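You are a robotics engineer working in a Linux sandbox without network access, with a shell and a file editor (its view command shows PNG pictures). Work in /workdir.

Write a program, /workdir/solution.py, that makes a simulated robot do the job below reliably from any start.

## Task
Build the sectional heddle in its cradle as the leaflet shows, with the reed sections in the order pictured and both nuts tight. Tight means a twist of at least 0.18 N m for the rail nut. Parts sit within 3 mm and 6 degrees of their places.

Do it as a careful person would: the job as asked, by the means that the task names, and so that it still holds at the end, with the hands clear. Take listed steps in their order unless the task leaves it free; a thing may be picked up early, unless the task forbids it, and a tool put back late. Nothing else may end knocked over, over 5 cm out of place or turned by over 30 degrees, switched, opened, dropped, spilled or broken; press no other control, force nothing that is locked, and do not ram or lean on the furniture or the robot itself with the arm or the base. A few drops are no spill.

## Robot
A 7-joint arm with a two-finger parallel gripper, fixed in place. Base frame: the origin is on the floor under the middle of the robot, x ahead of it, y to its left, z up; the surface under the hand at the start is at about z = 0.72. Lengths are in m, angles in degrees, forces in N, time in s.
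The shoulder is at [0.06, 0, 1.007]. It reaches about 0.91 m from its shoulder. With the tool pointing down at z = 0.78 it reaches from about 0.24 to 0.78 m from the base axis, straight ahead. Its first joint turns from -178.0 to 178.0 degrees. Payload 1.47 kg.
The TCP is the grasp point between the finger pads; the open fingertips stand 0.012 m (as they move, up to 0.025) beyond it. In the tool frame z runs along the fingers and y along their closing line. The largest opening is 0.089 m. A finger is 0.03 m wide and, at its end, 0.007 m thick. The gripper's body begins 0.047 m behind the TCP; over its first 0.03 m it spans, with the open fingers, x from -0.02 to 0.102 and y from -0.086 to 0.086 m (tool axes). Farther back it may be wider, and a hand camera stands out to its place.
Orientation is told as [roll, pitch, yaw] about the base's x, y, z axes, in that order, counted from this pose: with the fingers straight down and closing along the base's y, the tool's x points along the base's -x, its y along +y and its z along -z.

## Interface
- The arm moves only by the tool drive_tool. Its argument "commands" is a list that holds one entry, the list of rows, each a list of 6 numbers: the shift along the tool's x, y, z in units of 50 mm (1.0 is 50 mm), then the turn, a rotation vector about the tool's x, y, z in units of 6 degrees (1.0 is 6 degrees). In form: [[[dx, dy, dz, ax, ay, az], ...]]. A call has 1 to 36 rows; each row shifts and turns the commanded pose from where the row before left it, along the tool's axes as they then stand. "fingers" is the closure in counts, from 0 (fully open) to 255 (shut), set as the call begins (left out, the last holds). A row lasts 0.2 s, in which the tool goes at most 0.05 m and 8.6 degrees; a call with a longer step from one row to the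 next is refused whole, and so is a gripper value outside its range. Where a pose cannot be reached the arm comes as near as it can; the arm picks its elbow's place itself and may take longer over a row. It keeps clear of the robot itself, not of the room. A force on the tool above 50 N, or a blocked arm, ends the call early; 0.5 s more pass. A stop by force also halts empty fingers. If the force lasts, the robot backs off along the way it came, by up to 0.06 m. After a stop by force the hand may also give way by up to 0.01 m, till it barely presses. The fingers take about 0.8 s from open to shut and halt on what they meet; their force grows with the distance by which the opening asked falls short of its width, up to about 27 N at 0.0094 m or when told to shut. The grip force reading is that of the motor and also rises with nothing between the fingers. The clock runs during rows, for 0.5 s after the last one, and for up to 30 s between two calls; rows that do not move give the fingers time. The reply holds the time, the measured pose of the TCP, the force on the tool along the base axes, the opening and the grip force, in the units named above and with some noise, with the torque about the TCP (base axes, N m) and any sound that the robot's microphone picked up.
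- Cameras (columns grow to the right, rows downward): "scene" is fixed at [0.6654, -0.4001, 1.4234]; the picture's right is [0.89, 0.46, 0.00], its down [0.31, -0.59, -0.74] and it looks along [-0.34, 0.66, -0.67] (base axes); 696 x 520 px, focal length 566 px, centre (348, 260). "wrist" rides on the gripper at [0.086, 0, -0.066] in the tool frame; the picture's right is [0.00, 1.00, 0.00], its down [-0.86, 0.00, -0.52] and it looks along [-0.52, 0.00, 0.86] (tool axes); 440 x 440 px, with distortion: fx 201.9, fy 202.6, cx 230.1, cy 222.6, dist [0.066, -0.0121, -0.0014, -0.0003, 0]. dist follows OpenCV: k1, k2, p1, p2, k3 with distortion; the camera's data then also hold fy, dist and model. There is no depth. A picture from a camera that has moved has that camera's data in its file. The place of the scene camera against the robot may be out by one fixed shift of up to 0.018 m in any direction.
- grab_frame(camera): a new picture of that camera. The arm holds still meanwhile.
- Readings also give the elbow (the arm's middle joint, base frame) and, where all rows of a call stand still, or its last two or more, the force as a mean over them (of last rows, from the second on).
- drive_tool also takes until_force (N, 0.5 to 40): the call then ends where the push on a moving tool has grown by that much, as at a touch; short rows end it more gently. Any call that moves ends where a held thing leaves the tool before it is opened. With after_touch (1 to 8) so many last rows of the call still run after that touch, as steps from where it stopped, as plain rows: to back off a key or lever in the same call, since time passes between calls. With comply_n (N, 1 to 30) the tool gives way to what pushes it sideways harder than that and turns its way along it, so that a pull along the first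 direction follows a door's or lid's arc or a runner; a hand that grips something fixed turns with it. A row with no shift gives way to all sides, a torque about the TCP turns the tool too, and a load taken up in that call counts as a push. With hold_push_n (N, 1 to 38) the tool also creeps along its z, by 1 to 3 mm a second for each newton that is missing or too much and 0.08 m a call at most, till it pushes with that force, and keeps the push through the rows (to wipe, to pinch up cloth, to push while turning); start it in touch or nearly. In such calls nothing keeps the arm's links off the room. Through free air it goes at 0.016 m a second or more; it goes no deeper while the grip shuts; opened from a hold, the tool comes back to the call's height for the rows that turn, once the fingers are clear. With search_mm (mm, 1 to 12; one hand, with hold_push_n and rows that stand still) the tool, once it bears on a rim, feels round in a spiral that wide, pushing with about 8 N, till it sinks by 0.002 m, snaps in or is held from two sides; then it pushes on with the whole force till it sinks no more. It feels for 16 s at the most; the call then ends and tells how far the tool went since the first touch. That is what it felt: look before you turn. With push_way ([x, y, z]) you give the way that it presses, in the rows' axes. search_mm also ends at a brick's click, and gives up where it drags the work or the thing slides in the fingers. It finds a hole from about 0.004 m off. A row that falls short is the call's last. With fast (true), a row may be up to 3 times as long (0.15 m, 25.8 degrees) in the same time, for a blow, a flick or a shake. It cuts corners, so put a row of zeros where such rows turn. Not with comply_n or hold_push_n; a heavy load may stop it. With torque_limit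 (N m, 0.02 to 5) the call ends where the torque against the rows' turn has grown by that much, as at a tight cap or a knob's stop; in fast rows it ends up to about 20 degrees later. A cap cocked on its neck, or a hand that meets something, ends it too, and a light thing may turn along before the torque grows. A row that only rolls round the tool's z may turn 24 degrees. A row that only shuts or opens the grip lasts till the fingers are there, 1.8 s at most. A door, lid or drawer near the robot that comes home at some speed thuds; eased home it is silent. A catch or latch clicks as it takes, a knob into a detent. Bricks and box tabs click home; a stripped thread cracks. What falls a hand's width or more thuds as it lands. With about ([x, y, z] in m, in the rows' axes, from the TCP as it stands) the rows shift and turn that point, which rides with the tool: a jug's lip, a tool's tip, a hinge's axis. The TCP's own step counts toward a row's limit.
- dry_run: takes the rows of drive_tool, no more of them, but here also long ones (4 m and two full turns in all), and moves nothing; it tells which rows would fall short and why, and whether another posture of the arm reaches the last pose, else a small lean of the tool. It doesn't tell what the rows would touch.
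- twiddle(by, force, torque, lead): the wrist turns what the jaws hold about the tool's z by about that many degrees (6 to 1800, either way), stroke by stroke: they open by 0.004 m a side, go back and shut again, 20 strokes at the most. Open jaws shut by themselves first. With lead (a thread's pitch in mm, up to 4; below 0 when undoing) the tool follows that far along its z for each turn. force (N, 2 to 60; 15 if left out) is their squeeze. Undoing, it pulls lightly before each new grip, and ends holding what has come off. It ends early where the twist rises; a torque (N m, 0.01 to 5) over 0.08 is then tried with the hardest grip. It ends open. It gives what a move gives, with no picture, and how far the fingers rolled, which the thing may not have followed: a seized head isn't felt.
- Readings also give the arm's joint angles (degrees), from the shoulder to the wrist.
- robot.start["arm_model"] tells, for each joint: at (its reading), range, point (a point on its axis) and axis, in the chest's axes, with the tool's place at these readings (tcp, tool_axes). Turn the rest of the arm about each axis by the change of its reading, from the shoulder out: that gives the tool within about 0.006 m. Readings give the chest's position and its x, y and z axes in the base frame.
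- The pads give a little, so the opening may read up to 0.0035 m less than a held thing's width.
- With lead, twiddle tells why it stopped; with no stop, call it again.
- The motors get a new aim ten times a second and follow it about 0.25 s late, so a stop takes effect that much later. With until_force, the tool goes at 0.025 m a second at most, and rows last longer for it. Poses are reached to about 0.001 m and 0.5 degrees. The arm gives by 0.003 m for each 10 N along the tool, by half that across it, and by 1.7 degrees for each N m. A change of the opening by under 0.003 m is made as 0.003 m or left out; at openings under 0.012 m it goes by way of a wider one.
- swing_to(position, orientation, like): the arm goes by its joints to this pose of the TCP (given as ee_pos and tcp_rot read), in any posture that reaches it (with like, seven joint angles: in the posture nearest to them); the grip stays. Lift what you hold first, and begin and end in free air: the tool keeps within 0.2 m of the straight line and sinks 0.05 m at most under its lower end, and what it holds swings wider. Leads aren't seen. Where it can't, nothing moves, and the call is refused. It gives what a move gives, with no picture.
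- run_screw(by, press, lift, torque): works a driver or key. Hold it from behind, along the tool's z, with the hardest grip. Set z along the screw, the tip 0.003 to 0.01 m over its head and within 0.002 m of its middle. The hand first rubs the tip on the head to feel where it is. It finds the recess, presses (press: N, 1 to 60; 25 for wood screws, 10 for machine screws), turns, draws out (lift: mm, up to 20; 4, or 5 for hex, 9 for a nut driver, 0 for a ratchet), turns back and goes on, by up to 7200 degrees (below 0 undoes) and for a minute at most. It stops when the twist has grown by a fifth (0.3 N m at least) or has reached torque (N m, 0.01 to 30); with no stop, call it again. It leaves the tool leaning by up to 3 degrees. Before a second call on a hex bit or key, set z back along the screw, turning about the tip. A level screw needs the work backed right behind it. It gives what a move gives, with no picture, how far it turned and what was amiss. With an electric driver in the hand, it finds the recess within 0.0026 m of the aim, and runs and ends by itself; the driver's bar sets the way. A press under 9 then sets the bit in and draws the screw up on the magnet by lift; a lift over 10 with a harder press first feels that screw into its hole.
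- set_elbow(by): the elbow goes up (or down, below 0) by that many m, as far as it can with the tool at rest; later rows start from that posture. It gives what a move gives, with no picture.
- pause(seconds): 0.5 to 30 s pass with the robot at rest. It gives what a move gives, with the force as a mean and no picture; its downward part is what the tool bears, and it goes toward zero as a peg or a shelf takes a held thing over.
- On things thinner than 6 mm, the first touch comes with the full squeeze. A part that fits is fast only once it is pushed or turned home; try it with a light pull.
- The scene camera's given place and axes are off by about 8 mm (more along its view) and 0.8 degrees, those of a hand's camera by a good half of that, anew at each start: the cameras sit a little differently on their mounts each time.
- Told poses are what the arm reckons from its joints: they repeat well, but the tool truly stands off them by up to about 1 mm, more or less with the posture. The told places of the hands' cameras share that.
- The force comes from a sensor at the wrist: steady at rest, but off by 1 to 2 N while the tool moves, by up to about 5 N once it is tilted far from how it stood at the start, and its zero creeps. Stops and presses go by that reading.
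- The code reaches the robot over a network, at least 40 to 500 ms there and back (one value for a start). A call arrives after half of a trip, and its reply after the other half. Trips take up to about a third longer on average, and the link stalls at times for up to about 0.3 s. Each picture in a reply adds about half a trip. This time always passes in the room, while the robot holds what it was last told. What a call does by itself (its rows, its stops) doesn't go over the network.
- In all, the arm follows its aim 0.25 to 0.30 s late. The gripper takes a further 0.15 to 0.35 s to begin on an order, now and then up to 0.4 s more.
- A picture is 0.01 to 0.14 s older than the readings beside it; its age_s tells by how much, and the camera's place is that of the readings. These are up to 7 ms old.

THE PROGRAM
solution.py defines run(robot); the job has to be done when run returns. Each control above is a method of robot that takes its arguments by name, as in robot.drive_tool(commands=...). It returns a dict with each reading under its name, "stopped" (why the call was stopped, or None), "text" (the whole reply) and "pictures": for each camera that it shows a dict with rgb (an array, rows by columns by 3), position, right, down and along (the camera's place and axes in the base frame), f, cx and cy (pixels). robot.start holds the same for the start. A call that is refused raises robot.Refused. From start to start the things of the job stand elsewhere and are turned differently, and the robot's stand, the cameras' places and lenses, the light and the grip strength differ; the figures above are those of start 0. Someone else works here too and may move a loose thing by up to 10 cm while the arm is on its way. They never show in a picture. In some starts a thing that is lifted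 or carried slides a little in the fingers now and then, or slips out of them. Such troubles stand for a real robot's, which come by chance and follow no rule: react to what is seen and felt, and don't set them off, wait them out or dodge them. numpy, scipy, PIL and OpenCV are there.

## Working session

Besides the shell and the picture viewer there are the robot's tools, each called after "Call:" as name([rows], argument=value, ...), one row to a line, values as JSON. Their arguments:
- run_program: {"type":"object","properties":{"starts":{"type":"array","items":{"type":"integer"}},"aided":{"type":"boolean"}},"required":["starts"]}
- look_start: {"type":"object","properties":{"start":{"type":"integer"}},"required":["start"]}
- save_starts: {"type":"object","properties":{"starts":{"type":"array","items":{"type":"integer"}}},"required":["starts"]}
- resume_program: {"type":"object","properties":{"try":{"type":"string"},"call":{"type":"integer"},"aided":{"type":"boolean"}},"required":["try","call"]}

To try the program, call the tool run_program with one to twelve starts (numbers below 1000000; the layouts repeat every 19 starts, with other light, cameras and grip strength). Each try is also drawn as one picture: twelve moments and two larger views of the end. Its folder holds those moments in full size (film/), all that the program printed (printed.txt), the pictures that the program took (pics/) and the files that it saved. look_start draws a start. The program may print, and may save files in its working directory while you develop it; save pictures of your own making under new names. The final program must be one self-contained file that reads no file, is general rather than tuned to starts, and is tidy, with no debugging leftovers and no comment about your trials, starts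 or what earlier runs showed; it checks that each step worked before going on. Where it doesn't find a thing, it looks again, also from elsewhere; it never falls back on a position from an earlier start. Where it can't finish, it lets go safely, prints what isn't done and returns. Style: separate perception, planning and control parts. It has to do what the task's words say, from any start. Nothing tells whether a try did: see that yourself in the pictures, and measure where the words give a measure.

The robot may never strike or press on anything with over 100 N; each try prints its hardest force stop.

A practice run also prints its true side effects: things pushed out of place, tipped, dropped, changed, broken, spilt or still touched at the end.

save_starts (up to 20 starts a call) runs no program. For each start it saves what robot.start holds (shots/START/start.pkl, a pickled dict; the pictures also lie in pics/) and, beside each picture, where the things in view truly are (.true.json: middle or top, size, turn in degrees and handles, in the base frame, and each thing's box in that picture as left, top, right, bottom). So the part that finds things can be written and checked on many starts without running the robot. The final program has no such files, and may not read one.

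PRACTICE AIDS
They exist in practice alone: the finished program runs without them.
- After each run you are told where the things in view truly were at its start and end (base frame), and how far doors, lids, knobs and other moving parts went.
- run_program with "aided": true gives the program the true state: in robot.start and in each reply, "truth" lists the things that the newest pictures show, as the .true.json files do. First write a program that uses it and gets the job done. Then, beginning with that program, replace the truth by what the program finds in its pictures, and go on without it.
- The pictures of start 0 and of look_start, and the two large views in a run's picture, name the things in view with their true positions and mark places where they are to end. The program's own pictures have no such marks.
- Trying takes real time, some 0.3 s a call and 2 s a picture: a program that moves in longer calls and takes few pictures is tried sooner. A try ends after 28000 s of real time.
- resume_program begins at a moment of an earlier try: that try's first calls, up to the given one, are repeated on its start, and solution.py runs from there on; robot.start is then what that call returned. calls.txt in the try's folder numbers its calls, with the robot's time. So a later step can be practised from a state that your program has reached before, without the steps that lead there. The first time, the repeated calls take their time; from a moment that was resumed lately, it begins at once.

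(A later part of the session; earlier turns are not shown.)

```bash
cd /workdir; ls -la . src dev runs; wc -l src/*; cat src/a_head.py src/b_models.py
```

```text
.:
total 44
drwxr-xr-x  9 agent agent 4096 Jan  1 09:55 .
drwxr-xr-x 22 root  root  4096 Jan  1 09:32 ..
drwxr-xr-x  2 agent agent 4096 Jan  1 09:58 dev
drwxr-xr-x  2 agent agent 4096 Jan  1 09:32 pics
drwxr-xr-x  7 agent agent 4096 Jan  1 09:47 runs
drwxr-xr-x 21 agent agent 4096 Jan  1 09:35 shots
-rw-r--r--  1 agent agent 5239 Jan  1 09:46 solution.py
drwxr-xr-x  2 agent agent 4096 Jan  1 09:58 src
drwxr-xr-x  3 agent agent 4096 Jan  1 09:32 start0
drwxr-xr-x  2 agent agent 4096 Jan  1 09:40 v

dev:
total 76
drwxr-xr-x 2 agent agent  4096 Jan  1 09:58 .
drwxr-xr-x 9 agent agent  4096 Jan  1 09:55 ..
-rw-r--r-- 1 agent agent 35806 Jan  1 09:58 _all.py
-rw-r--r-- 1 agent agent  2615 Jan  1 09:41 ba0.py
-rw-r--r-- 1 agent agent  1707 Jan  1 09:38 base0.py
-rw-r--r-- 1 agent agent  2545 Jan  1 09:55 dims.py
-rw-r--r-- 1 agent agent  1712 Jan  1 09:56 leaf.py
-rw-r--r-- 1 agent agent  1266 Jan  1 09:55 lib.py
-rw-r--r-- 1 agent agent   647 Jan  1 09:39 mont.py
-rw-r--r-- 1 agent agent  1890 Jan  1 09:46 rect0.py
-rw-r--r-- 1 agent agent   818 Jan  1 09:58 t_cradle.py

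runs:
total 28
drwxr-xr-x 7 agent agent 4096 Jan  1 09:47 .
drwxr-xr-x 9 agent agent 4096 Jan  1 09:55 ..
drwxr-xr-x 3 agent agent 4096 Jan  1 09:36 002_start9
drwxr-xr-x 4 agent agent 4096 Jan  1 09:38 003_start0
drwxr-xr-x 4 agent agent 4096 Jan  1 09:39 004_start0
drwxr-xr-x 4 agent agent 4096 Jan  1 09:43 005_start0
drwxr-xr-x 4 agent agent 4096 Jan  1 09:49 006_start0

src:
total 56
drwxr-xr-x 2 agent agent  4096 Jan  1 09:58 .
drwxr-xr-x 9 agent agent  4096 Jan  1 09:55 ..
-rw-r--r-- 1 agent agent  3242 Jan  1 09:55 a_head.py
-rw-r--r-- 1 agent agent  8548 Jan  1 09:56 b_models.py
-rw-r--r-- 1 agent agent 14951 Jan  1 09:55 c_vision.py
-rw-r--r-- 1 agent agent  1546 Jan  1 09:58 d_scene.py
-rw-r--r-- 1 agent agent  4260 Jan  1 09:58 e_plan.py
-rw-r--r-- 1 agent agent  3259 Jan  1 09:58 f_control.py
  117 src/a_head.py
  187 src/b_models.py
  280 src/c_vision.py
   35 src/d_scene.py
   86 src/e_plan.py
   77 src/f_control.py
  782 total
"""Builds the sectional heddle in its cradle, following the leaflet.

The file has five parts: geometry, part models, perception, planning and control; the job itself
comes last. Lengths are in metres and poses are 4 x 4 matrices in the robot's base frame.
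"""
import itertools

import cv2
import numpy as np
from scipy import fft
from scipy.optimize import least_squares
from scipy.spatial import ConvexHull, cKDTree
from scipy.spatial.transform import Rotation

MM = 0.001
DEG = np.pi / 180
inv = np.linalg.inv
norm = np.linalg.norm


# ======================================================================================
# Geometry
# ======================================================================================

def frame(axes=None, origin=(0, 0, 0)):
    pose = np.eye(4)
    if axes is not None:
        pose[:3, :3] = axes
    pose[:3, 3] = origin
    return pose


def shift(x=0.0, y=0.0, z=0.0):
    return frame(origin=(x, y, z))


def turn(axis, angle):
    return frame(Rotation.from_euler(axis, angle).as_matrix())


def twist(vector):
    """The pose for a shift and a rotation vector."""
    return frame(Rotation.from_rotvec(vector[3:]).as_matrix(), vector[:3])


def untwist(pose):
    return np.r_[pose[:3, 3], Rotation.from_matrix(pose[:3, :3]).as_rotvec()]


def moved(pose, points):
    return np.asarray(points) @ pose[:3, :3].T + pose[:3, 3]


def unit(vectors):
    return vectors / np.maximum(norm(vectors, axis=-1, keepdims=True), 1e-12)


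def wrap(angle):
    return (angle + np.pi) % (2 * np.pi) - np.pi


def heading(pose):
    return np.arctan2(pose[1, 0], pose[0, 0])


def lean(pose):
    return np.arccos(np.clip(pose[2, 2], -1, 1))


def upright(x, y, z, yaw=0.0):
    return shift(x, y, z) @ turn("z", yaw)


def levelled(pose):
    return upright(*pose[:3, 3], heading(pose))


def distance(a, b):
    return norm(a[:3, 3] - b[:3, 3])


class Solid:
    """A convex body, given by its corners."""

    def __init__(self, corners):
        self.corners = np.array(corners, float)
        self.planes = np.unique(ConvexHull(self.corners).equations.round(7), axis=0)
        self.middle = self.corners.mean(0)
        self.radius = norm(self.corners - self.middle, axis=1).max()

    def clearance(self, points):
        return (points @ self.planes[:, :3].T + self.planes[:, 3]).max(1)

    def hides(self, points, eye, margin):
        """Which of the points the body, grown by the margin, hides from the eye."""
        start = points @ self.planes[:, :3].T + self.planes[:, 3] - margin
        slope = (eye - points) @ self.planes[:, :3].T
        crossing = -start / np.where(np.abs(slope) < 1e-12, 1e-12, slope)
        enter = np.where(slope < 0, crossing, 0).max(1)
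        leave = np.where(slope >= 0, crossing, 1).min(1)
        return np.maximum(enter, 0) < np.minimum(leave, 1)

    def skin(self, spacing=5 * MM):
        """Points along all lines between the corners."""
        lines = [np.linspace(a, b, int(norm(b - a) / spacing) + 2)
                 for a, b in itertools.combinations(self.corners, 2)]
        return np.vstack(lines)


def block(xs, ys, zs):
    return list(itertools.product(xs, ys, zs))


def span(half, middle=0.0):
    return middle - half, middle + half


# ======================================================================================
# Part models (origin under the middle of the part, x along it, z up)
# ======================================================================================

class Shape:
    """The edges that a camera sees of a part, and the solids that it consists of."""

    def __init__(self, spacing):
        self.spacing = spacing
        self.points, self.tangents = np.zeros((0, 3)), np.zeros((0, 3))
        self.edge_ids, self.telling = np.zeros(0, int), np.zeros(0, bool)
        self.rods, self.solids = [], []

    def _add(self, points, tangents, telling):
        self.edge_ids = np.r_[self.edge_ids, np.full(len(points), len(self.points))]
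        self.points = np.vstack([self.points, points])
        self.tangents = np.vstack([self.tangents, np.broadcast_to(tangents, points.shape)])
        self.telling = np.r_[self.telling, np.full(len(points), telling)]

    def line(self, a, b, telling=False):
        """Telling edges are the level ones by which a search finds the part."""
        a, b = np.array(a, float), np.array(b, float)
        count = max(3, int(norm(b - a) / self.spacing))
        inset = min(0.3, 1.5 * MM / norm(b - a))
        self._add(a + np.linspace(inset, 1 - inset, count)[:, None] * (b - a), unit(b - a), telling)

    def outline(self, corners, z, telling=False):
        for a, b in zip(corners, corners[1:] + corners[:1]):
            self.line((*a, z), (*b, z), telling)

    def rectangle(self, xs, ys, z, telling=False):
        self.outline([(xs[0], ys[0]), (xs[1], ys[0]), (xs[1], ys[1]), (xs[0], ys[1])], z, telling)

    def ring(self, x, radius, z, telling=False):
        angles = np.linspace(0, 2 * np.pi, max(16, int(2 * np.pi * radius / self.spacing)), False)
        cos, sin = np.cos(angles), np.sin(angles)
        self._add(np.c_[x + radius * cos, radius * sin, z + 0 * cos], np.c_[-sin, cos, 0 * cos], telling)

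    def box(self, xs, ys, zs, telling=False):
        self.rectangle(xs, ys, zs[0])
        self.rectangle(xs, ys, zs[1], telling)
        for x, y in itertools.product(xs, ys):
            self.line((x, y, zs[0]), (x, y, zs[1]))
        self.solids.append(Solid(block(xs, ys, zs)))

    def rod(self, x, radius, zs):
        self.rods.append((np.array([x, 0, zs[0]]), np.array([x, 0, zs[1]]), radius))
        angles = np.arange(12) * np.pi / 6
        self.solids.append(Solid([(x + radius * np.cos(a), radius * np.sin(a), z) for a in angles for z in zs]))

    def edges_from(self, eye):
        """Points, tangents and edge numbers, with the outlines that the rods have from the eye."""
        points, tangents, ids = [self.points], [self.tangents], [self.edge_ids]
        for a, b, radius in self.rods:
            axis = unit(b - a)
            out = eye - a - (eye - a) @ axis * axis
            if norm(out) < 2 * radius:
                continue
            cos = radius / norm(out)
            spine = a + np.linspace(0.08, 0.92, max(3, int(norm(b - a) / self.spacing)))[:, None] * (b - a)
            for side in (-1, 1):
                points.append(spine + radius * (cos * unit(out) + side * np.sqrt(1 - cos ** 2) * np.cross(axis, unit(out))))
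                tangents.append(np.broadcast_to(axis, spine.shape))
                ids.append(np.full(len(spine), -len(ids)))
        return np.vstack(points), np.vstack(tangents), np.concatenate(ids)

    def corners(self):
        return np.vstack([solid.corners for solid in self.solids])


CRADLE_FLOOR, CRADLE_WALL = 7 * MM, 14 * MM
RAIL_LENGTH, RAIL_WIDTH, STUDDED_HEIGHT, GROOVED_HEIGHT = 340 * MM, 26 * MM, 26 * MM, 22 * MM
STUD_X, STUD_TOP = 154 * MM, 139 * MM
POCKET_XS = (np.arange(6) - 2.5) * 46 * MM
REED_WIDTH, REED_THICKNESS, REED_HEIGHT, TENON = 44 * MM, 8 * MM, 104 * MM, 15 * MM
POST_RADIUS, POST_HEIGHT = 9 * MM, 78 * MM
NUT_RADIUS, NUT_HEIGHT, NUT_BOSS = 13 * MM, 12 * MM, 3 * MM
RACK_HEIGHT = 18 * MM


def cradle_shape():
    shape = Shape(4 * MM)
    shape.box(span(182 * MM), span(35 * MM), (0, CRADLE_FLOOR), telling=True)
    zs = CRADLE_FLOOR, CRADLE_FLOOR + CRADLE_WALL
    tip, inner, outer, gap, side = np.array([141, 170.5, 180.6, 13.5, 23.7]) * MM
    for s in (-1, 1):
        corners = [(s * tip, gap), (s * inner, gap), (s * inner, -gap), (s * tip, -gap),
                   (s * tip, -side), (s * outer, -side), (s * outer, side), (s * tip, side)]
        shape.outline(corners, zs[0])
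        shape.outline(corners, zs[1], telling=True)
        shape.solids += [Solid(block((s * inner, s * outer), span(side), zs)),
                         Solid(block((s * tip, s * outer), (gap, side), zs)),
                         Solid(block((s * tip, s * outer), (-gap, -side), zs))]
    return shape


def studded_rail_shape():
    shape, chamfer = Shape(4 * MM), 4 * MM
    shape.box(span(RAIL_LENGTH / 2), span(RAIL_WIDTH / 2), (chamfer, STUDDED_HEIGHT), telling=True)
    shape.solids.append(Solid(block(span(RAIL_LENGTH / 2 - chamfer), span(RAIL_WIDTH / 2 - chamfer), (0, chamfer))))
    for x in span(STUD_X):
        shape.rod(x, 2.9 * MM, (STUDDED_HEIGHT, STUD_TOP))
    for x in POCKET_XS:
        shape.rectangle(span(18.35 * MM, x), span(4.3 * MM), STUDDED_HEIGHT, telling=True)
    return shape


def grooved_rail_shape():
    shape = Shape(4 * MM)
    shape.box(span(RAIL_LENGTH / 2), span(RAIL_WIDTH / 2), (0, GROOVED_HEIGHT), telling=True)
    for x in span(STUD_X):
        shape.ring(x, 3.4 * MM, GROOVED_HEIGHT, telling=True)
    return shape


def reed_shape():
    shape = Shape(2.5 * MM)
    xs, ys, ridge = span(REED_WIDTH / 2), span(REED_THICKNESS / 2), span(1.5 * MM)
    bar_top, head, bevel = 23 * MM, 85 * MM, 100 * MM
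    shape.box(span(18 * MM), ys, (2 * MM, TENON))
    shape.box(xs, ys, (TENON, bar_top))
    shape.box(span(21 * MM), span(2 * MM), (bar_top, head))
    shape.box(xs, ys, (head, bevel), telling=True)
    shape.rectangle(xs, ridge, REED_HEIGHT, telling=True)
    shape.solids.append(Solid(block(xs, ys, [bevel]) + block(xs, ridge, [REED_HEIGHT])))
    shape.solids.append(Solid(block(span(18 * MM), ys, [2 * MM]) + block(span(16.5 * MM), span(2.5 * MM), [0])))
    return shape


def round_shape(radius, bottom, top, bore):
    shape = Shape(2 * MM)
    shape.rod(0, radius, (bottom, top))
    shape.ring(0, radius, bottom)
    shape.ring(0, radius, top, telling=True)
    shape.ring(0, bore, top, telling=True)
    return shape


def rack_shape():
    shape = Shape(5 * MM)
    shape.box(span(30 * MM), span(134.5 * MM), (0, RACK_HEIGHT), telling=True)
    return shape


CRADLE, STUDDED_RAIL, GROOVED_RAIL = cradle_shape(), studded_rail_shape(), grooved_rail_shape()
REED, RACK = reed_shape(), rack_shape()
POST = round_shape(POST_RADIUS - 0.3 * MM, 0, POST_HEIGHT, 3.2 * MM)
NUT = round_shape(NUT_RADIUS - 0.3 * MM, NUT_BOSS, NUT_HEIGHT, 2.8 * MM)

FINGER_WIDTH, FULL_OPENING = 30 * MM, 89 * MM
TOOL_DOWN = frame(np.diag([-1.0, 1.0, -1.0]))
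CAMERA_ON_TOOL = shift(0.086, 0, -0.066) @ turn("y", -31.17 * DEG) @ turn("z", 90 * DEG)
HAND_BODY = [
    Solid(block(span(20 * MM), span(50 * MM), [-47 * MM]) + block(span(38 * MM), span(52 * MM), [-150 * MM])),
    Solid(block((-60 * MM, -30 * MM), span(18 * MM), (-122 * MM, -80 * MM))),
    Solid(block((-115 * MM, 115 * MM), span(60 * MM), (-290 * MM, -190 * MM))),
]
HAND_CAMERA = Solid(block((70 * MM, 112 * MM), span(15 * MM), (-100 * MM, -55 * MM)))


def fingertip(gap):
    """How far the fingertips stand beyond the TCP at this opening."""
    return np.sqrt((53 * MM) ** 2 - (gap / 2 - 10 * MM) ** 2) - 27.5 * MM


def finger_solids(gap):
    tip, half, solids = fingertip(gap), gap / 2, []
    knuckle = 53 * MM + 0.39 * gap
    for s in (-1, 1):
        solids.append(Solid(block(span(FINGER_WIDTH / 2), (s * half, s * (half + 7 * MM)), (tip - 42 * MM, tip))))
        solids.append(Solid(block(span(10 * MM), (s * half, s * (half + 14 * MM)), (tip - 50 * MM, tip - 8 * MM))))
        solids.append(Solid(block(span(15 * MM), (s * half, s * (half + 16 * MM)), [tip - 36 * MM])
                            + block(span(15 * MM), [s * half / 2], [-50 * MM])
                            + block(span(8 * MM), [s * knuckle], (-36 * MM - 0.25 * gap, -75 * MM))))
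    return solids


class Part:
    """A thing and its pose: in the base frame, or in the tool frame while it is held."""

    def __init__(self, name, shape, pose):
        self.name, self.shape, self.pose, self.held = name, shape, pose, False

    def pose_in(self, view):
        return view.tool @ self.pose if self.held else self.pose
```

```bash
cd /workdir; cat src/c_vision.py
```

```text
# ======================================================================================
# Perception: pictures, edge search and edge fit
# ======================================================================================

class Camera:
    """Holds how a camera truly sits, relative to its told pose."""

    def __init__(self, on_hand):
        self.on_hand, self.error = on_hand, np.eye(4)


class View:
    """One picture, with the poses of its camera and of the hand."""

    def __init__(self, picture, camera, gap, tool=None):
        self.rgb, self.camera = np.asarray(picture["rgb"], np.uint8), camera
        axes = np.array([picture["right"], picture["down"], picture["along"]]).T
        self.told = frame(Rotation.from_matrix(axes).as_matrix(), picture["position"])
        self.tool = self.told @ inv(CAMERA_ON_TOOL) if camera.on_hand else tool
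        self.focal = np.array([picture["f"], picture.get("fy", picture["f"])])
        self.centre = np.array([picture["cx"], picture["cy"]]) - 0.5
        self.lens = np.array(picture.get("dist", np.zeros(5)), float)
        self.size = np.array(self.rgb.shape[1::-1])
        self.hand = finger_solids(gap) + (HAND_BODY[:1] if camera.on_hand else HAND_BODY + [HAND_CAMERA])
        lab = cv2.cvtColor(self.rgb.astype(np.float32) / 255, cv2.COLOR_RGB2Lab)
        self.lab = cv2.GaussianBlur(lab, (0, 0), 0.6)

    @property
    def pose(self):
        return self.told @ self.camera.error

    def pixels(self, points):
        """Where points given in the camera's own frame fall in the picture."""
        flat = np.clip(points[..., :2] / np.maximum(points[..., 2:], 1e-4), -1.45, 1.45)
        x, y = flat[..., 0], flat[..., 1]
        k1, k2, p1, p2, k3 = self.lens.tolist()
        r2 = x * x + y * y
        gain = 1 + r2 * (k1 + r2 * (k2 + r2 * k3))
        bent = np.stack([x * gain + 2 * p1 * x * y + p2 * (r2 + 2 * x * x),
                         y * gain + 2 * p2 * x * y + p1 * (r2 + 2 * y * y)], -1)
        return bent * self.focal + self.centre

    def project(self, points):
        return self.pixels(moved(inv(self.pose), points))

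    def rays(self, pixels):
        matrix = np.array([[self.focal[0], 0, self.centre[0]], [0, self.focal[1], self.centre[1]], [0, 0, 1]])
        flat = cv2.undistortPointsIter(np.array(pixels, float)[:, None], matrix, self.lens, None, None, (3, 20, 1e-9))
        return unit(np.c_[flat[:, 0], np.ones(len(flat))])

    def inside(self, pixels, border=4):
        return ((pixels >= border) & (pixels <= self.size - 1 - border)).all(-1)

    def open_area(self):
        """A picture that is 1 where the hand does not block the view."""
        mask = np.ones(self.rgb.shape[:2], np.uint8)
        for solid in self.hand:
            points = moved(inv(self.pose) @ self.tool, solid.skin(15 * MM))
            points = points[points[:, 2] > 5 * MM]
            if len(points) > 2:
                cv2.fillConvexPoly(mask, cv2.convexHull(self.pixels(points).round().astype(np.int32)), 0)
        return cv2.erode(mask, np.ones((9, 9), np.uint8))

    def hidden(self, points, parts, own=None):
        """Which of the points (base frame) lie behind the hand or one of the parts."""
        bodies = [(self.tool, self.hand, 0.7 * MM)]
        bodies += [(part.pose_in(self), part.shape.solids, -0.1 * MM if part is own else 0.5 * MM) for part in parts]
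        hidden = np.zeros(len(points), bool)
        for pose, solids, margin in bodies:
            local, eye = moved(inv(pose), points), moved(inv(pose), self.pose[:3, 3])
            sight = unit(local - eye)
            for solid in solids:
                reach = solid.middle - eye
                near = ~hidden & (reach @ reach - (sight @ reach) ** 2 < (solid.radius + 2 * MM) ** 2)
                if near.any():
                    hidden[near] = solid.hides(local[near], eye, margin)
        return hidden


def sample(image, pixels):
    pixels = np.asarray(pixels, np.float32)
    return cv2.remap(image, pixels[..., 0], pixels[..., 1], cv2.INTER_LINEAR, borderMode=cv2.BORDER_REPLICATE)


def edge_field(lab, floor):
    """Edge strength (0 to 1) as the size of a complex number whose angle is twice that of the edge's normal."""
    slope = cv2.Sobel(lab, cv2.CV_32F, 1, 0, scale=1 / 8) + 1j * cv2.Sobel(lab, cv2.CV_32F, 0, 1, scale=1 / 8)
    return (slope ** 2).sum(2) / ((np.abs(slope) ** 2).sum(2) + floor ** 2)


class TableMap:
    """Edges that several views agree on, in level planes over a stretch of the table."""

    def __init__(self, views, origin, half_size, cell=2 * MM):
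        self.views, self.origin, self.cell = views, origin, cell
        self.low = -np.array(half_size)
        self.xs, self.ys = np.meshgrid(*[np.arange(-half, half, cell) for half in half_size])
        self.padded = [fft.next_fast_len(n + int(0.2 / cell)) for n in self.xs.shape]
        self.masks, self.spectra = [view.open_area() for view in views], {}

    def _spectrum(self, z):
        if z not in self.spectra:
            total, weights = 0, 0.5 if len(self.views) > 1 else 1e-3
            points = np.dstack([self.xs, self.ys, np.full(self.xs.shape, z)])
            for view, mask in zip(self.views, self.masks):
                pixels = view.pixels(moved(inv(view.pose) @ self.origin, points))
                du, dv = np.gradient(pixels, axis=1), np.gradient(pixels, axis=0)
                detail = np.abs(du[..., 0] * dv[..., 1] - du[..., 1] * dv[..., 0]) / np.maximum(
                    np.maximum(norm(du, axis=2), norm(dv, axis=2)), 1e-6)
                weight = np.minimum(detail / self.cell * 2 * MM, 1.2) ** 2 * view.inside(pixels) * sample(mask, pixels)
                total, weights = total + weight * edge_field(sample(view.lab, pixels), 2.5), weights + weight
            self.spectra[z] = fft.fft2((total / weights).astype(np.complex64), self.padded)
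        return self.spectra[z]

    def search(self, shape, base=0.0, count=6, round_part=False):
        """The likeliest poses of a part that stands at this height over the table, the best first."""
        points, tangents = shape.points[shape.telling], shape.tangents[shape.telling]
        spots = (points[:, 0] + 1j * points[:, 1]) / self.cell
        normals = -(tangents[:, 0] + 1j * tangents[:, 1]) ** 2
        levels = (points[:, 2] + base).round(4)
        yaws = [0.0] if round_part else np.linspace(0, np.pi, int(np.pi * np.abs(spots).max() / 1.2), False)
        best, best_yaw = np.full(self.xs.shape, -1.0), np.zeros(self.xs.shape)
        for yaw in yaws:
            spin, product = np.exp(1j * yaw), 0
            for z in np.unique(levels):
                at, pattern = spots[levels == z] * spin, np.zeros(self.padded, np.complex64)
                np.add.at(pattern, (at.imag.round().astype(int), at.real.round().astype(int)),
                          normals[levels == z] * spin ** 2)
                product = product + self._spectrum(z) * np.conj(fft.fft2(pattern))
            score = fft.ifft2(product).real[:best.shape[0], :best.shape[1]] / len(points)
            best_yaw[score > best] = yaw
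            best = np.maximum(best, score)
        found = []
        for _ in range(count):
            i = np.unravel_index(best.argmax(), best.shape)
            found.append((best[i], self.origin @ upright(self.xs[i], self.ys[i], base, best_yaw[i])))
            best[np.hypot(self.xs - self.xs[i], self.ys - self.ys[i]) < 15 * MM] = -1
        return found


class Outline:
    """The edge points of one part that one view should show."""

    def __init__(self, part, view, parts):
        self.part, self.view = part, view
        pose = part.pose_in(view)
        self.points, self.tangents, self.ids = part.shape.edges_from(moved(inv(pose), view.pose[:3, 3]))
        pixels, normals, gain = self.drawn()
        keep = view.inside(pixels) & (gain * part.shape.spacing > 0.5)
        keep[keep] = ~view.hidden(moved(pose, self.points[keep]), {part, *parts}, part)
        self.points, self.tangents, self.ids = self.points[keep], self.tangents[keep], self.ids[keep]
        pixels, normals = pixels[keep], normals[keep]
        self.weights = np.minimum(gain[keep] * part.shape.spacing / 3, 1)
        if len(pixels):
            i, j = cKDTree(pixels).query_pairs(5, output_type="ndarray").T
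            apart = np.abs(((pixels[i] - pixels[j]) * normals[i]).sum(1))
            crowded = ((self.ids[i] != self.ids[j]) & (apart > 0.4) & (apart < 2.2)
                       & (np.abs((normals[i] * normals[j]).sum(1)) > 0.9))
            self.weights[np.unique(np.r_[i[crowded], j[crowded]])] *= 0.25

    def in_camera(self):
        return inv(self.view.pose) @ self.part.pose_in(self.view)

    def drawn(self):
        """Pixels, normals and pixels per metre along the edge."""
        pose = self.in_camera()
        pixels = self.view.pixels(moved(pose, self.points))
        along = (self.view.pixels(moved(pose, self.points + 1e-4 * self.tangents)) - pixels) / 1e-4
        return pixels, unit(along) @ [[0, 1], [-1, 0]], norm(along, axis=1)

    def measure(self, reach):
        """For each point: how many pixels off the nearest good edge lies, and its contrast (0 for none)."""
        pixels, normals, _ = self.drawn()
        steps = np.arange(-np.ceil(4 * reach + 3), np.ceil(4 * reach + 3) + 1) / 2
        across = pixels[:, None] + steps[None, :, None] * normals[:, None]
        along = (normals @ [[0, -1], [1, 0]])[:, None]
        before, middle, after = (sample(self.view.lab, across + k * along) for k in (-1, 0, 1))
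        profile = (before + middle + after) / 3
        slope = norm(profile[:, 2:] - profile[:, :-2], axis=2)
        askew = norm(after - before, axis=2)[:, 2:-2] / 2
        left, peak, right = slope[:, :-2], slope[:, 1:-1], slope[:, 2:]
        offsets = steps[2:-2] + 0.25 * (right - left) / np.maximum(2 * peak - left - right, 1e-6)
        real = (peak > left) & (peak >= right) & (peak > 1.2) & (askew < 0.7 * peak)
        merit = real * peak / (peak + 6) * np.exp(-0.5 * np.minimum((offsets / reach) ** 2, 50))
        pick = np.arange(len(pixels)), merit.argmax(1)
        return np.where(real[pick], offsets[pick], 0), peak[pick] * real[pick]

    def slopes(self):
        """How the points move along their normals with the part's pose, and with the camera's."""
        pose = self.in_camera()
        points = moved(pose, self.points)
        pixels, normals, _ = self.drawn()
        by_camera = np.stack([((self.view.pixels(points + step) - pixels) * normals).sum(1)
                              for step in np.eye(3) * 1e-5], 1) / 1e-5
        by_part = by_camera @ pose[:3, :3]
        return np.c_[by_part, np.cross(self.points, by_part)], -np.c_[by_camera, np.cross(points, by_camera)]


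def outlines(part, views, parts):
    return [outline for outline in (Outline(part, view, parts) for view in views) if len(outline.points) > 3]


def support(part, views, parts):
    """The share of a part's outline that the pictures bear out, and how many points that outline has."""
    found = total = 0.0
    for outline in outlines(part, views, parts):
        offsets, contrast = outline.measure(1.0)
        found += outline.weights @ ((np.abs(offsets) < 1.0) & (contrast > 2))
        total += outline.weights.sum()
    return found / max(total, 1e-6), total


def fit(leeway, views, parts, reaches=(3, 2, 1.5, 1, 1, 0.8), also=()):
    """Moves parts and cameras till the outlines lie on the pictures' edges.

    leeway maps each part or camera that may move to the spread allowed in its six freedoms; the parts
    in also are matched but stay put. Returns the spread that is left for each."""
    free = list(leeway)
    slot = {thing: slice(6 * k, 6 * k + 6) for k, thing in enumerate(free)}
    stiffness = np.concatenate([1 / np.square(leeway[thing]) for thing in free])
    travelled = np.zeros(6 * len(free))
    for number, reach in enumerate(reaches):
        if number % 3 == 0:
            seen = [o for part in [*free, *also] if isinstance(part, Part) for o in outlines(part, views, parts)]
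        normal, pull = np.diag(stiffness), -stiffness * travelled
        for outline in seen:
            offsets, contrast = outline.measure(reach)
            weights = outline.weights * contrast / (contrast + 4) / (1 + (offsets / (0.5 * reach)) ** 2) ** 2 / 0.5 ** 2
            slopes = np.zeros((len(offsets), len(travelled)))
            for thing, slope in zip((outline.part, outline.view.camera), outline.slopes()):
                if thing in slot:
                    slopes[:, slot[thing]] = slope
            normal += slopes.T @ (weights[:, None] * slopes)
            pull += slopes.T @ (weights * offsets)
        step = np.linalg.solve(normal, pull)
        travelled += step
        for thing in free:
            if isinstance(thing, Part):
                thing.pose = thing.pose @ twist(step[slot[thing]])
            else:
                thing.error = thing.error @ twist(step[slot[thing]])
    spread = np.sqrt(np.diag(inv(normal)))
    return {thing: spread[slot[thing]] for thing in free}


def spreads(x, y, z, roll, pitch, yaw):
    """Six spreads from millimetres and degrees."""
    return np.array([x * MM, y * MM, z * MM, roll * DEG, pitch * DEG, yaw * DEG])


def calibrate_by_features(views):
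    """Finds how the hand's camera sits from how features move between views."""
    sift, matcher, features = cv2.SIFT_create(contrastThreshold=0.02), cv2.BFMatcher(), []
    for view in views:
        keys, codes = sift.detectAndCompute(cv2.cvtColor(view.rgb, cv2.COLOR_RGB2GRAY),
                                            cv2.erode(view.open_area(), np.ones((31, 31), np.uint8)))
        if len(keys) > 10:
            features.append((view.told, view.rays(np.array([key.pt for key in keys]) - 0.25), codes))
    pairs = []
    for (pose_a, rays_a, codes_a), (pose_b, rays_b, codes_b) in itertools.combinations(features, 2):
        good = [m for m, rival in matcher.knnMatch(codes_a, codes_b, k=2) if m.distance < 0.75 * rival.distance]
        if good and distance(pose_a, pose_b) > 30 * MM:
            pairs.append((inv(pose_a) @ pose_b, rays_a[[m.queryIdx for m in good]], rays_b[[m.trainIdx for m in good]]))

    def misses(vector):
        error, parts = twist(vector), [vector / spreads(10, 10, 20, 1, 1, 1) * 0.3]
        for motion, rays_a, rays_b in pairs:
            motion = inv(error) @ motion @ error
            turned, base = rays_b @ motion[:3, :3].T, unit(motion[:3, 3])
            plane_a, plane_b = np.cross(base, rays_a), np.cross(base, turned)
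            parts.append(200 * (plane_a * turned).sum(1) / np.sqrt((plane_a ** 2 + plane_b ** 2).sum(1)))
        return np.concatenate(parts)

    vector = np.zeros(6)
    for scale in (3, 1, 0.4):
        vector = least_squares(misses, vector, loss="cauchy", f_scale=scale, x_scale=0.01).x
    views[0].camera.error = twist(vector)
    return int((np.abs(misses(vector)) < 0.5).sum())
```

```bash
cd /workdir; cat src/d_scene.py src/e_plan.py src/f_control.py dev/lib.py dev/mont.py
```

```text
# ======================================================================================
# Perception: finding and following the things on the table
# ======================================================================================

TABLE_HEIGHT = 0.72


def colour_at(views, points, parts=(), own=None):
    """The median Lab colour of these points (base frame) where they are seen, or None."""
    colours = np.zeros((0, 3))
    for view in views:
        pixels = view.project(points)
        seen = view.inside(pixels) & ~view.hidden(points, parts, own)
        colours = np.vstack([colours, sample(view.lab, pixels[None])[0][seen]])
    return np.median(colours, axis=0) if len(colours) > 3 else None


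def looks_like_cradle(pose, views):
    """The cradle is a slate-blue strip with wood on both sides."""
    xs = np.linspace(-0.12, 0.12, 25)
    middle, left, right = (colour_at(views, moved(pose, np.c_[xs, y + 0 * xs, 0 * xs])) for y in (0, 0.047, -0.047))
    if middle is None or left is None or right is None:
        return False
    return middle[2] < 10 and min(left[2], right[2]) > middle[2] + 8


def spot_cradle(view):
    """The cradle's rough pose from one picture, with its y axis away from the robot, or None."""
    table = TableMap([view], shift(0.2, 0, TABLE_HEIGHT), (0.65, 0.85), cell=3 * MM)
    for score, pose in table.search(CRADLE, count=25):
        if score > 0.2 and looks_like_cradle(pose, [view]):
            return pose if pose[:2, 1] @ pose[:2, 3] > 0 else pose @ turn("z", np.pi)
    return None


# ======================================================================================
# Planning
# ======================================================================================

class Kinematics:
    """The arm's joints, for telling which poses it reaches with its elbow up."""

    def __init__(self, start):
        model = start["arm_model"]
        chest = frame(np.array(start["chest axes"]).T, start["chest position"])
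        self.zero, self.limits = np.array(model["at"]) * DEG, np.array(model["range"]) * DEG
        self.points = moved(chest, model["point"])
        self.axes = unit(np.array(model["axis"]) @ chest[:3, :3].T)
        self.tool = chest @ frame(Rotation.from_matrix(np.array(model["tool_axes"]).T).as_matrix(), model["tcp"])
        self.shoulder = self.points[0]

    def forward(self, joints):
        pose, axes, points = np.eye(4), [], []
        for axis, point, angle in zip(self.axes, self.points, joints - self.zero):
            axes.append(pose[:3, :3] @ axis)
            points.append(moved(pose, point))
            spin = cv2.Rodrigues(axis * angle)[0]
            pose = pose @ frame(spin, point - spin @ point)
        pose = pose @ self.tool
        return pose, np.c_[np.cross(axes, pose[:3, 3] - np.array(points)), axes].T

    def solve(self, pose):
        """Joint angles for the pose, or None if it is out of reach."""
        out = pose[:2, 3] - self.shoulder[:2]
        bearing = np.arctan2(out[1], out[0])
        joints = np.array([bearing, 20 * DEG, 0, 100 * DEG, 0, 60 * DEG, wrap(bearing - heading(pose))])
        used = [0, 1, 3, 4, 5, 6]
        for _ in range(30):
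            now, jacobian = self.forward(joints)
            miss = np.r_[pose[:3, 3] - now[:3, 3], cv2.Rodrigues(pose[:3, :3] @ now[:3, :3].T)[0].ravel()]
            if norm(miss) < 5e-4:
                return wrap(joints)
            jacobian = jacobian[:, used]
            step = np.linalg.solve(jacobian.T @ jacobian + 1e-4 * np.eye(6), jacobian.T @ miss)
            joints[used] += step / max(1, np.abs(step).max() / 0.4)
        return None

    def reaches(self, pose, least_bend=40 * DEG):
        joints = self.solve(pose)
        return (joints is not None and joints[3] > least_bend
                and (np.minimum(joints - self.limits[:, 0], self.limits[:, 1] - joints) > 7 * DEG).all())

    def drawn_in(self, pose):
        """The pose, shifted toward the robot as far as is needed to reach it."""
        inward = unit(self.shoulder[:2] - pose[:2, 3])
        for step in np.arange(0, 0.25, 0.01):
            nearer = shift(*(inward * step)) @ pose
            joints = self.solve(nearer)
            if joints is not None and joints[3] > 38 * DEG:
                return nearer
        return pose


def hand_pose(place, yaw=0.0, tilt=0.0):
    """The tool pointing down at a place. At yaw 0 its camera is on the place's -x side; a tilt raises the camera."""
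    return place @ turn("z", yaw) @ TOOL_DOWN @ turn("y", tilt)


def survey_poses(cradle):
    """Views along the table from both ends, varied enough to calibrate the hand's camera."""
    stations = [(-0.31, -0.04, 0.20, 15), (-0.17, 0.02, 0.18, -18), (0.02, -0.08, 0.18, 20), (0.22, 0.0, 0.19, 0)]
    poses = [hand_pose(cradle @ shift(x, y, z), 0, tilt * DEG) for x, y, z, tilt in stations]
    poses.append(hand_pose(cradle @ shift(0.26, -0.04, 0.2), -90 * DEG))
    poses += [hand_pose(cradle @ shift(-x, y, z), np.pi, tilt * DEG) for x, y, z, tilt in stations]
    poses.append(hand_pose(cradle @ shift(-0.1, -0.02, 0.2), -90 * DEG))
    return poses


def path_between(start, end, spin, step):
    """Poses one row apart on the straight line, eased at both ends; spin is the turn about the vertical."""
    rest = untwist(inv(turn("z", spin) @ start) @ end)[3:]
    length = max(distance(start, end) / step, (abs(spin) + norm(rest)) / (8 * DEG))
    count = int(np.ceil(length))
    speeds = np.r_[0.25, 0.6, np.ones(count - 1), 0.6, 0.25] if length > 0.5 else np.ones(1)
    path = []
    for share in np.cumsum(speeds) / speeds.sum():
        pose = turn("z", share * spin) @ start @ twist(np.r_[0, 0, 0, share * rest])
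        path.append(frame(pose[:3, :3], start[:3, 3] + share * (end[:3, 3] - start[:3, 3])))
    return path


# ======================================================================================
# Control
# ======================================================================================

class Setback(Exception):
    """A step did not work out and has to be tried afresh."""


class Arm:
    """Moves the hand in base coordinates and takes pictures."""

    def __init__(self, robot):
        self.robot, self.reply = robot, robot.start
        self.kinematics = Kinematics(robot.start)
        self.hand_camera, self.room_camera = Camera(True), Camera(False)
        self.aim = self.pose

    @property
    def pose(self):
        axes = Rotation.from_euler("xyz", self.reply["tcp_rot"], degrees=True).as_matrix()
        return frame(axes @ TOOL_DOWN[:3, :3], self.reply["ee_pos"])

    @property
    def gap(self):
        return float(np.clip(self.reply["finger_gap"], 0, FULL_OPENING))

    @property
    def force(self):
        return np.array(self.reply["wrist_force"])

    def follow(self, path, rest=0, **options):
        """Drives through the poses, one a row, then stands for some rows. Tells whether it was stopped."""
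        path = list(path)
        path += [path[-1] if path else self.aim] * rest
        while path:
            chunk, path = path[:36], path[36:]
            steps = [untwist(inv(a) @ b) / spreads(50, 50, 50, 6, 6, 6) for a, b in zip([self.aim] + chunk, chunk)]
            self.reply = self.robot.drive_tool(commands=[np.round(steps, 6).tolist()], **options)
            start, self.aim = self.aim, chunk[-1]
            if self.reply["stopped"] and "until_force" in options:
                way = unit(self.aim[:3, 3] - start[:3, 3])
                self.aim = shift(*(way * (way @ (self.pose - self.aim)[:3, 3]))) @ self.aim
            miss = untwist(inv(self.aim) @ self.pose)
            if norm(miss[:3]) > 6 * MM or norm(miss[3:]) > 2.5 * DEG:
                self.aim = self.pose
            if self.reply["stopped"]:
                return True
        return False

    def move(self, target, step=0.04, rest=0, **options):
        """A straight move that turns the way round that the last joint allows."""
        spin = wrap(heading(target) - heading(self.aim))
        joints, now = self.kinematics.solve(target), np.array(self.reply["joint angles"]) * DEG
        if joints is not None:
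            expected = (joints - now) @ [1, 0, np.cos(now[1]), 0, 0, 0, -1]
            spin += 2 * np.pi * np.round((expected - spin) / (2 * np.pi))
        stopped = self.follow(path_between(self.aim, target, spin, step), rest, **options)
        if not stopped and abs(self.reply["joint angles"][2]) > 20 and rest:
            self.raise_elbow()
        return stopped

    def raise_elbow(self):
        try:
            self.reply = self.robot.set_elbow(by=0.2)
        except self.robot.Refused:
            return
        self.follow([], 3)

    def look(self):
        picture = self.robot.grab_frame(camera="wrist")["pictures"]["wrist"]
        return View(picture, self.hand_camera, self.gap)

    def look_from_room(self, tool=None):
        picture = self.robot.grab_frame(camera="scene")["pictures"]["scene"]
        return View(picture, self.room_camera, self.gap, self.pose if tool is None else tool)


import sys,glob,pickle,json,os,time
sys.path.insert(0,'/workdir/dev')
from mont import mont
exec(compile(''.join(open(f).read() for f in sorted(glob.glob('/workdir/src/*.py'))),'/workdir/dev/_all.py','exec'))
open('/workdir/dev/_all.py','w').write(''.join(open(f).read() for f in sorted(glob.glob('/workdir/src/*.py'))))
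np.set_printoptions(precision=2,suppress=True,linewidth=200)
def draw(view,parts,s=2,allparts=None,crop=None):
    im=cv2.resize(view.rgb,None,fx=s,fy=s,interpolation=cv2.INTER_CUBIC)
    for p in parts:
        for o in outlines(p,[view],allparts or parts):
            px,n,_=o.drawn();off,c=o.measure(1.)
            for q,f,k,w in zip(px,off,c,o.weights):
                col=(0,255,0) if abs(f)<.5 and k>2 else (0,200,255) if abs(f)<1 and k>2 else (255,0,255)
                cv2.circle(im,tuple(((q+.5)*s-.5).round().astype(int).tolist()),1 if s>2 else 0,col,-1)
    if crop is not None: im=im[crop[1]*s:crop[3]*s,crop[0]*s:crop[2]*s]
    return im
def pv(T): 
    v=untwist(T);return np.r_[v[:3]*1000,v[3:]/DEG]
def truth(start):
    L=[]
    for c in ['scene','wrist']:
        L+=[((t['name'],tuple(t['centre'])),t) for t in json.load(open(f'/workdir/shots/{start}/pics/000_{c}.true.json'))['things']]
    return list(dict(L).values())
import cv2,numpy as np
def mont(ims,fn,cols=2,scale=1.6,labels=None):
    out=[]
    for i,im in enumerate(ims):
        im=cv2.resize(np.ascontiguousarray(im[:,:,::-1]),None,fx=scale,fy=scale,interpolation=cv2.INTER_CUBIC) if scale!=1 else im[:,:,::-1].copy()
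        if labels is not None: cv2.putText(im,str(labels[i]),(5,20),0,.6,(0,255,0),2)
        out.append(im)
    h=max(o.shape[0] for o in out);w=max(o.shape[1] for o in out)
    out=[np.pad(o,((0,h-o.shape[0]),(0,w-o.shape[1]),(0,0))) for o in out]
    while len(out)%cols: out.append(out[0]*0)
    cv2.imwrite(fn,np.vstack([np.hstack(out[i:i+cols]) for i in range(0,len(out),cols)]))
```

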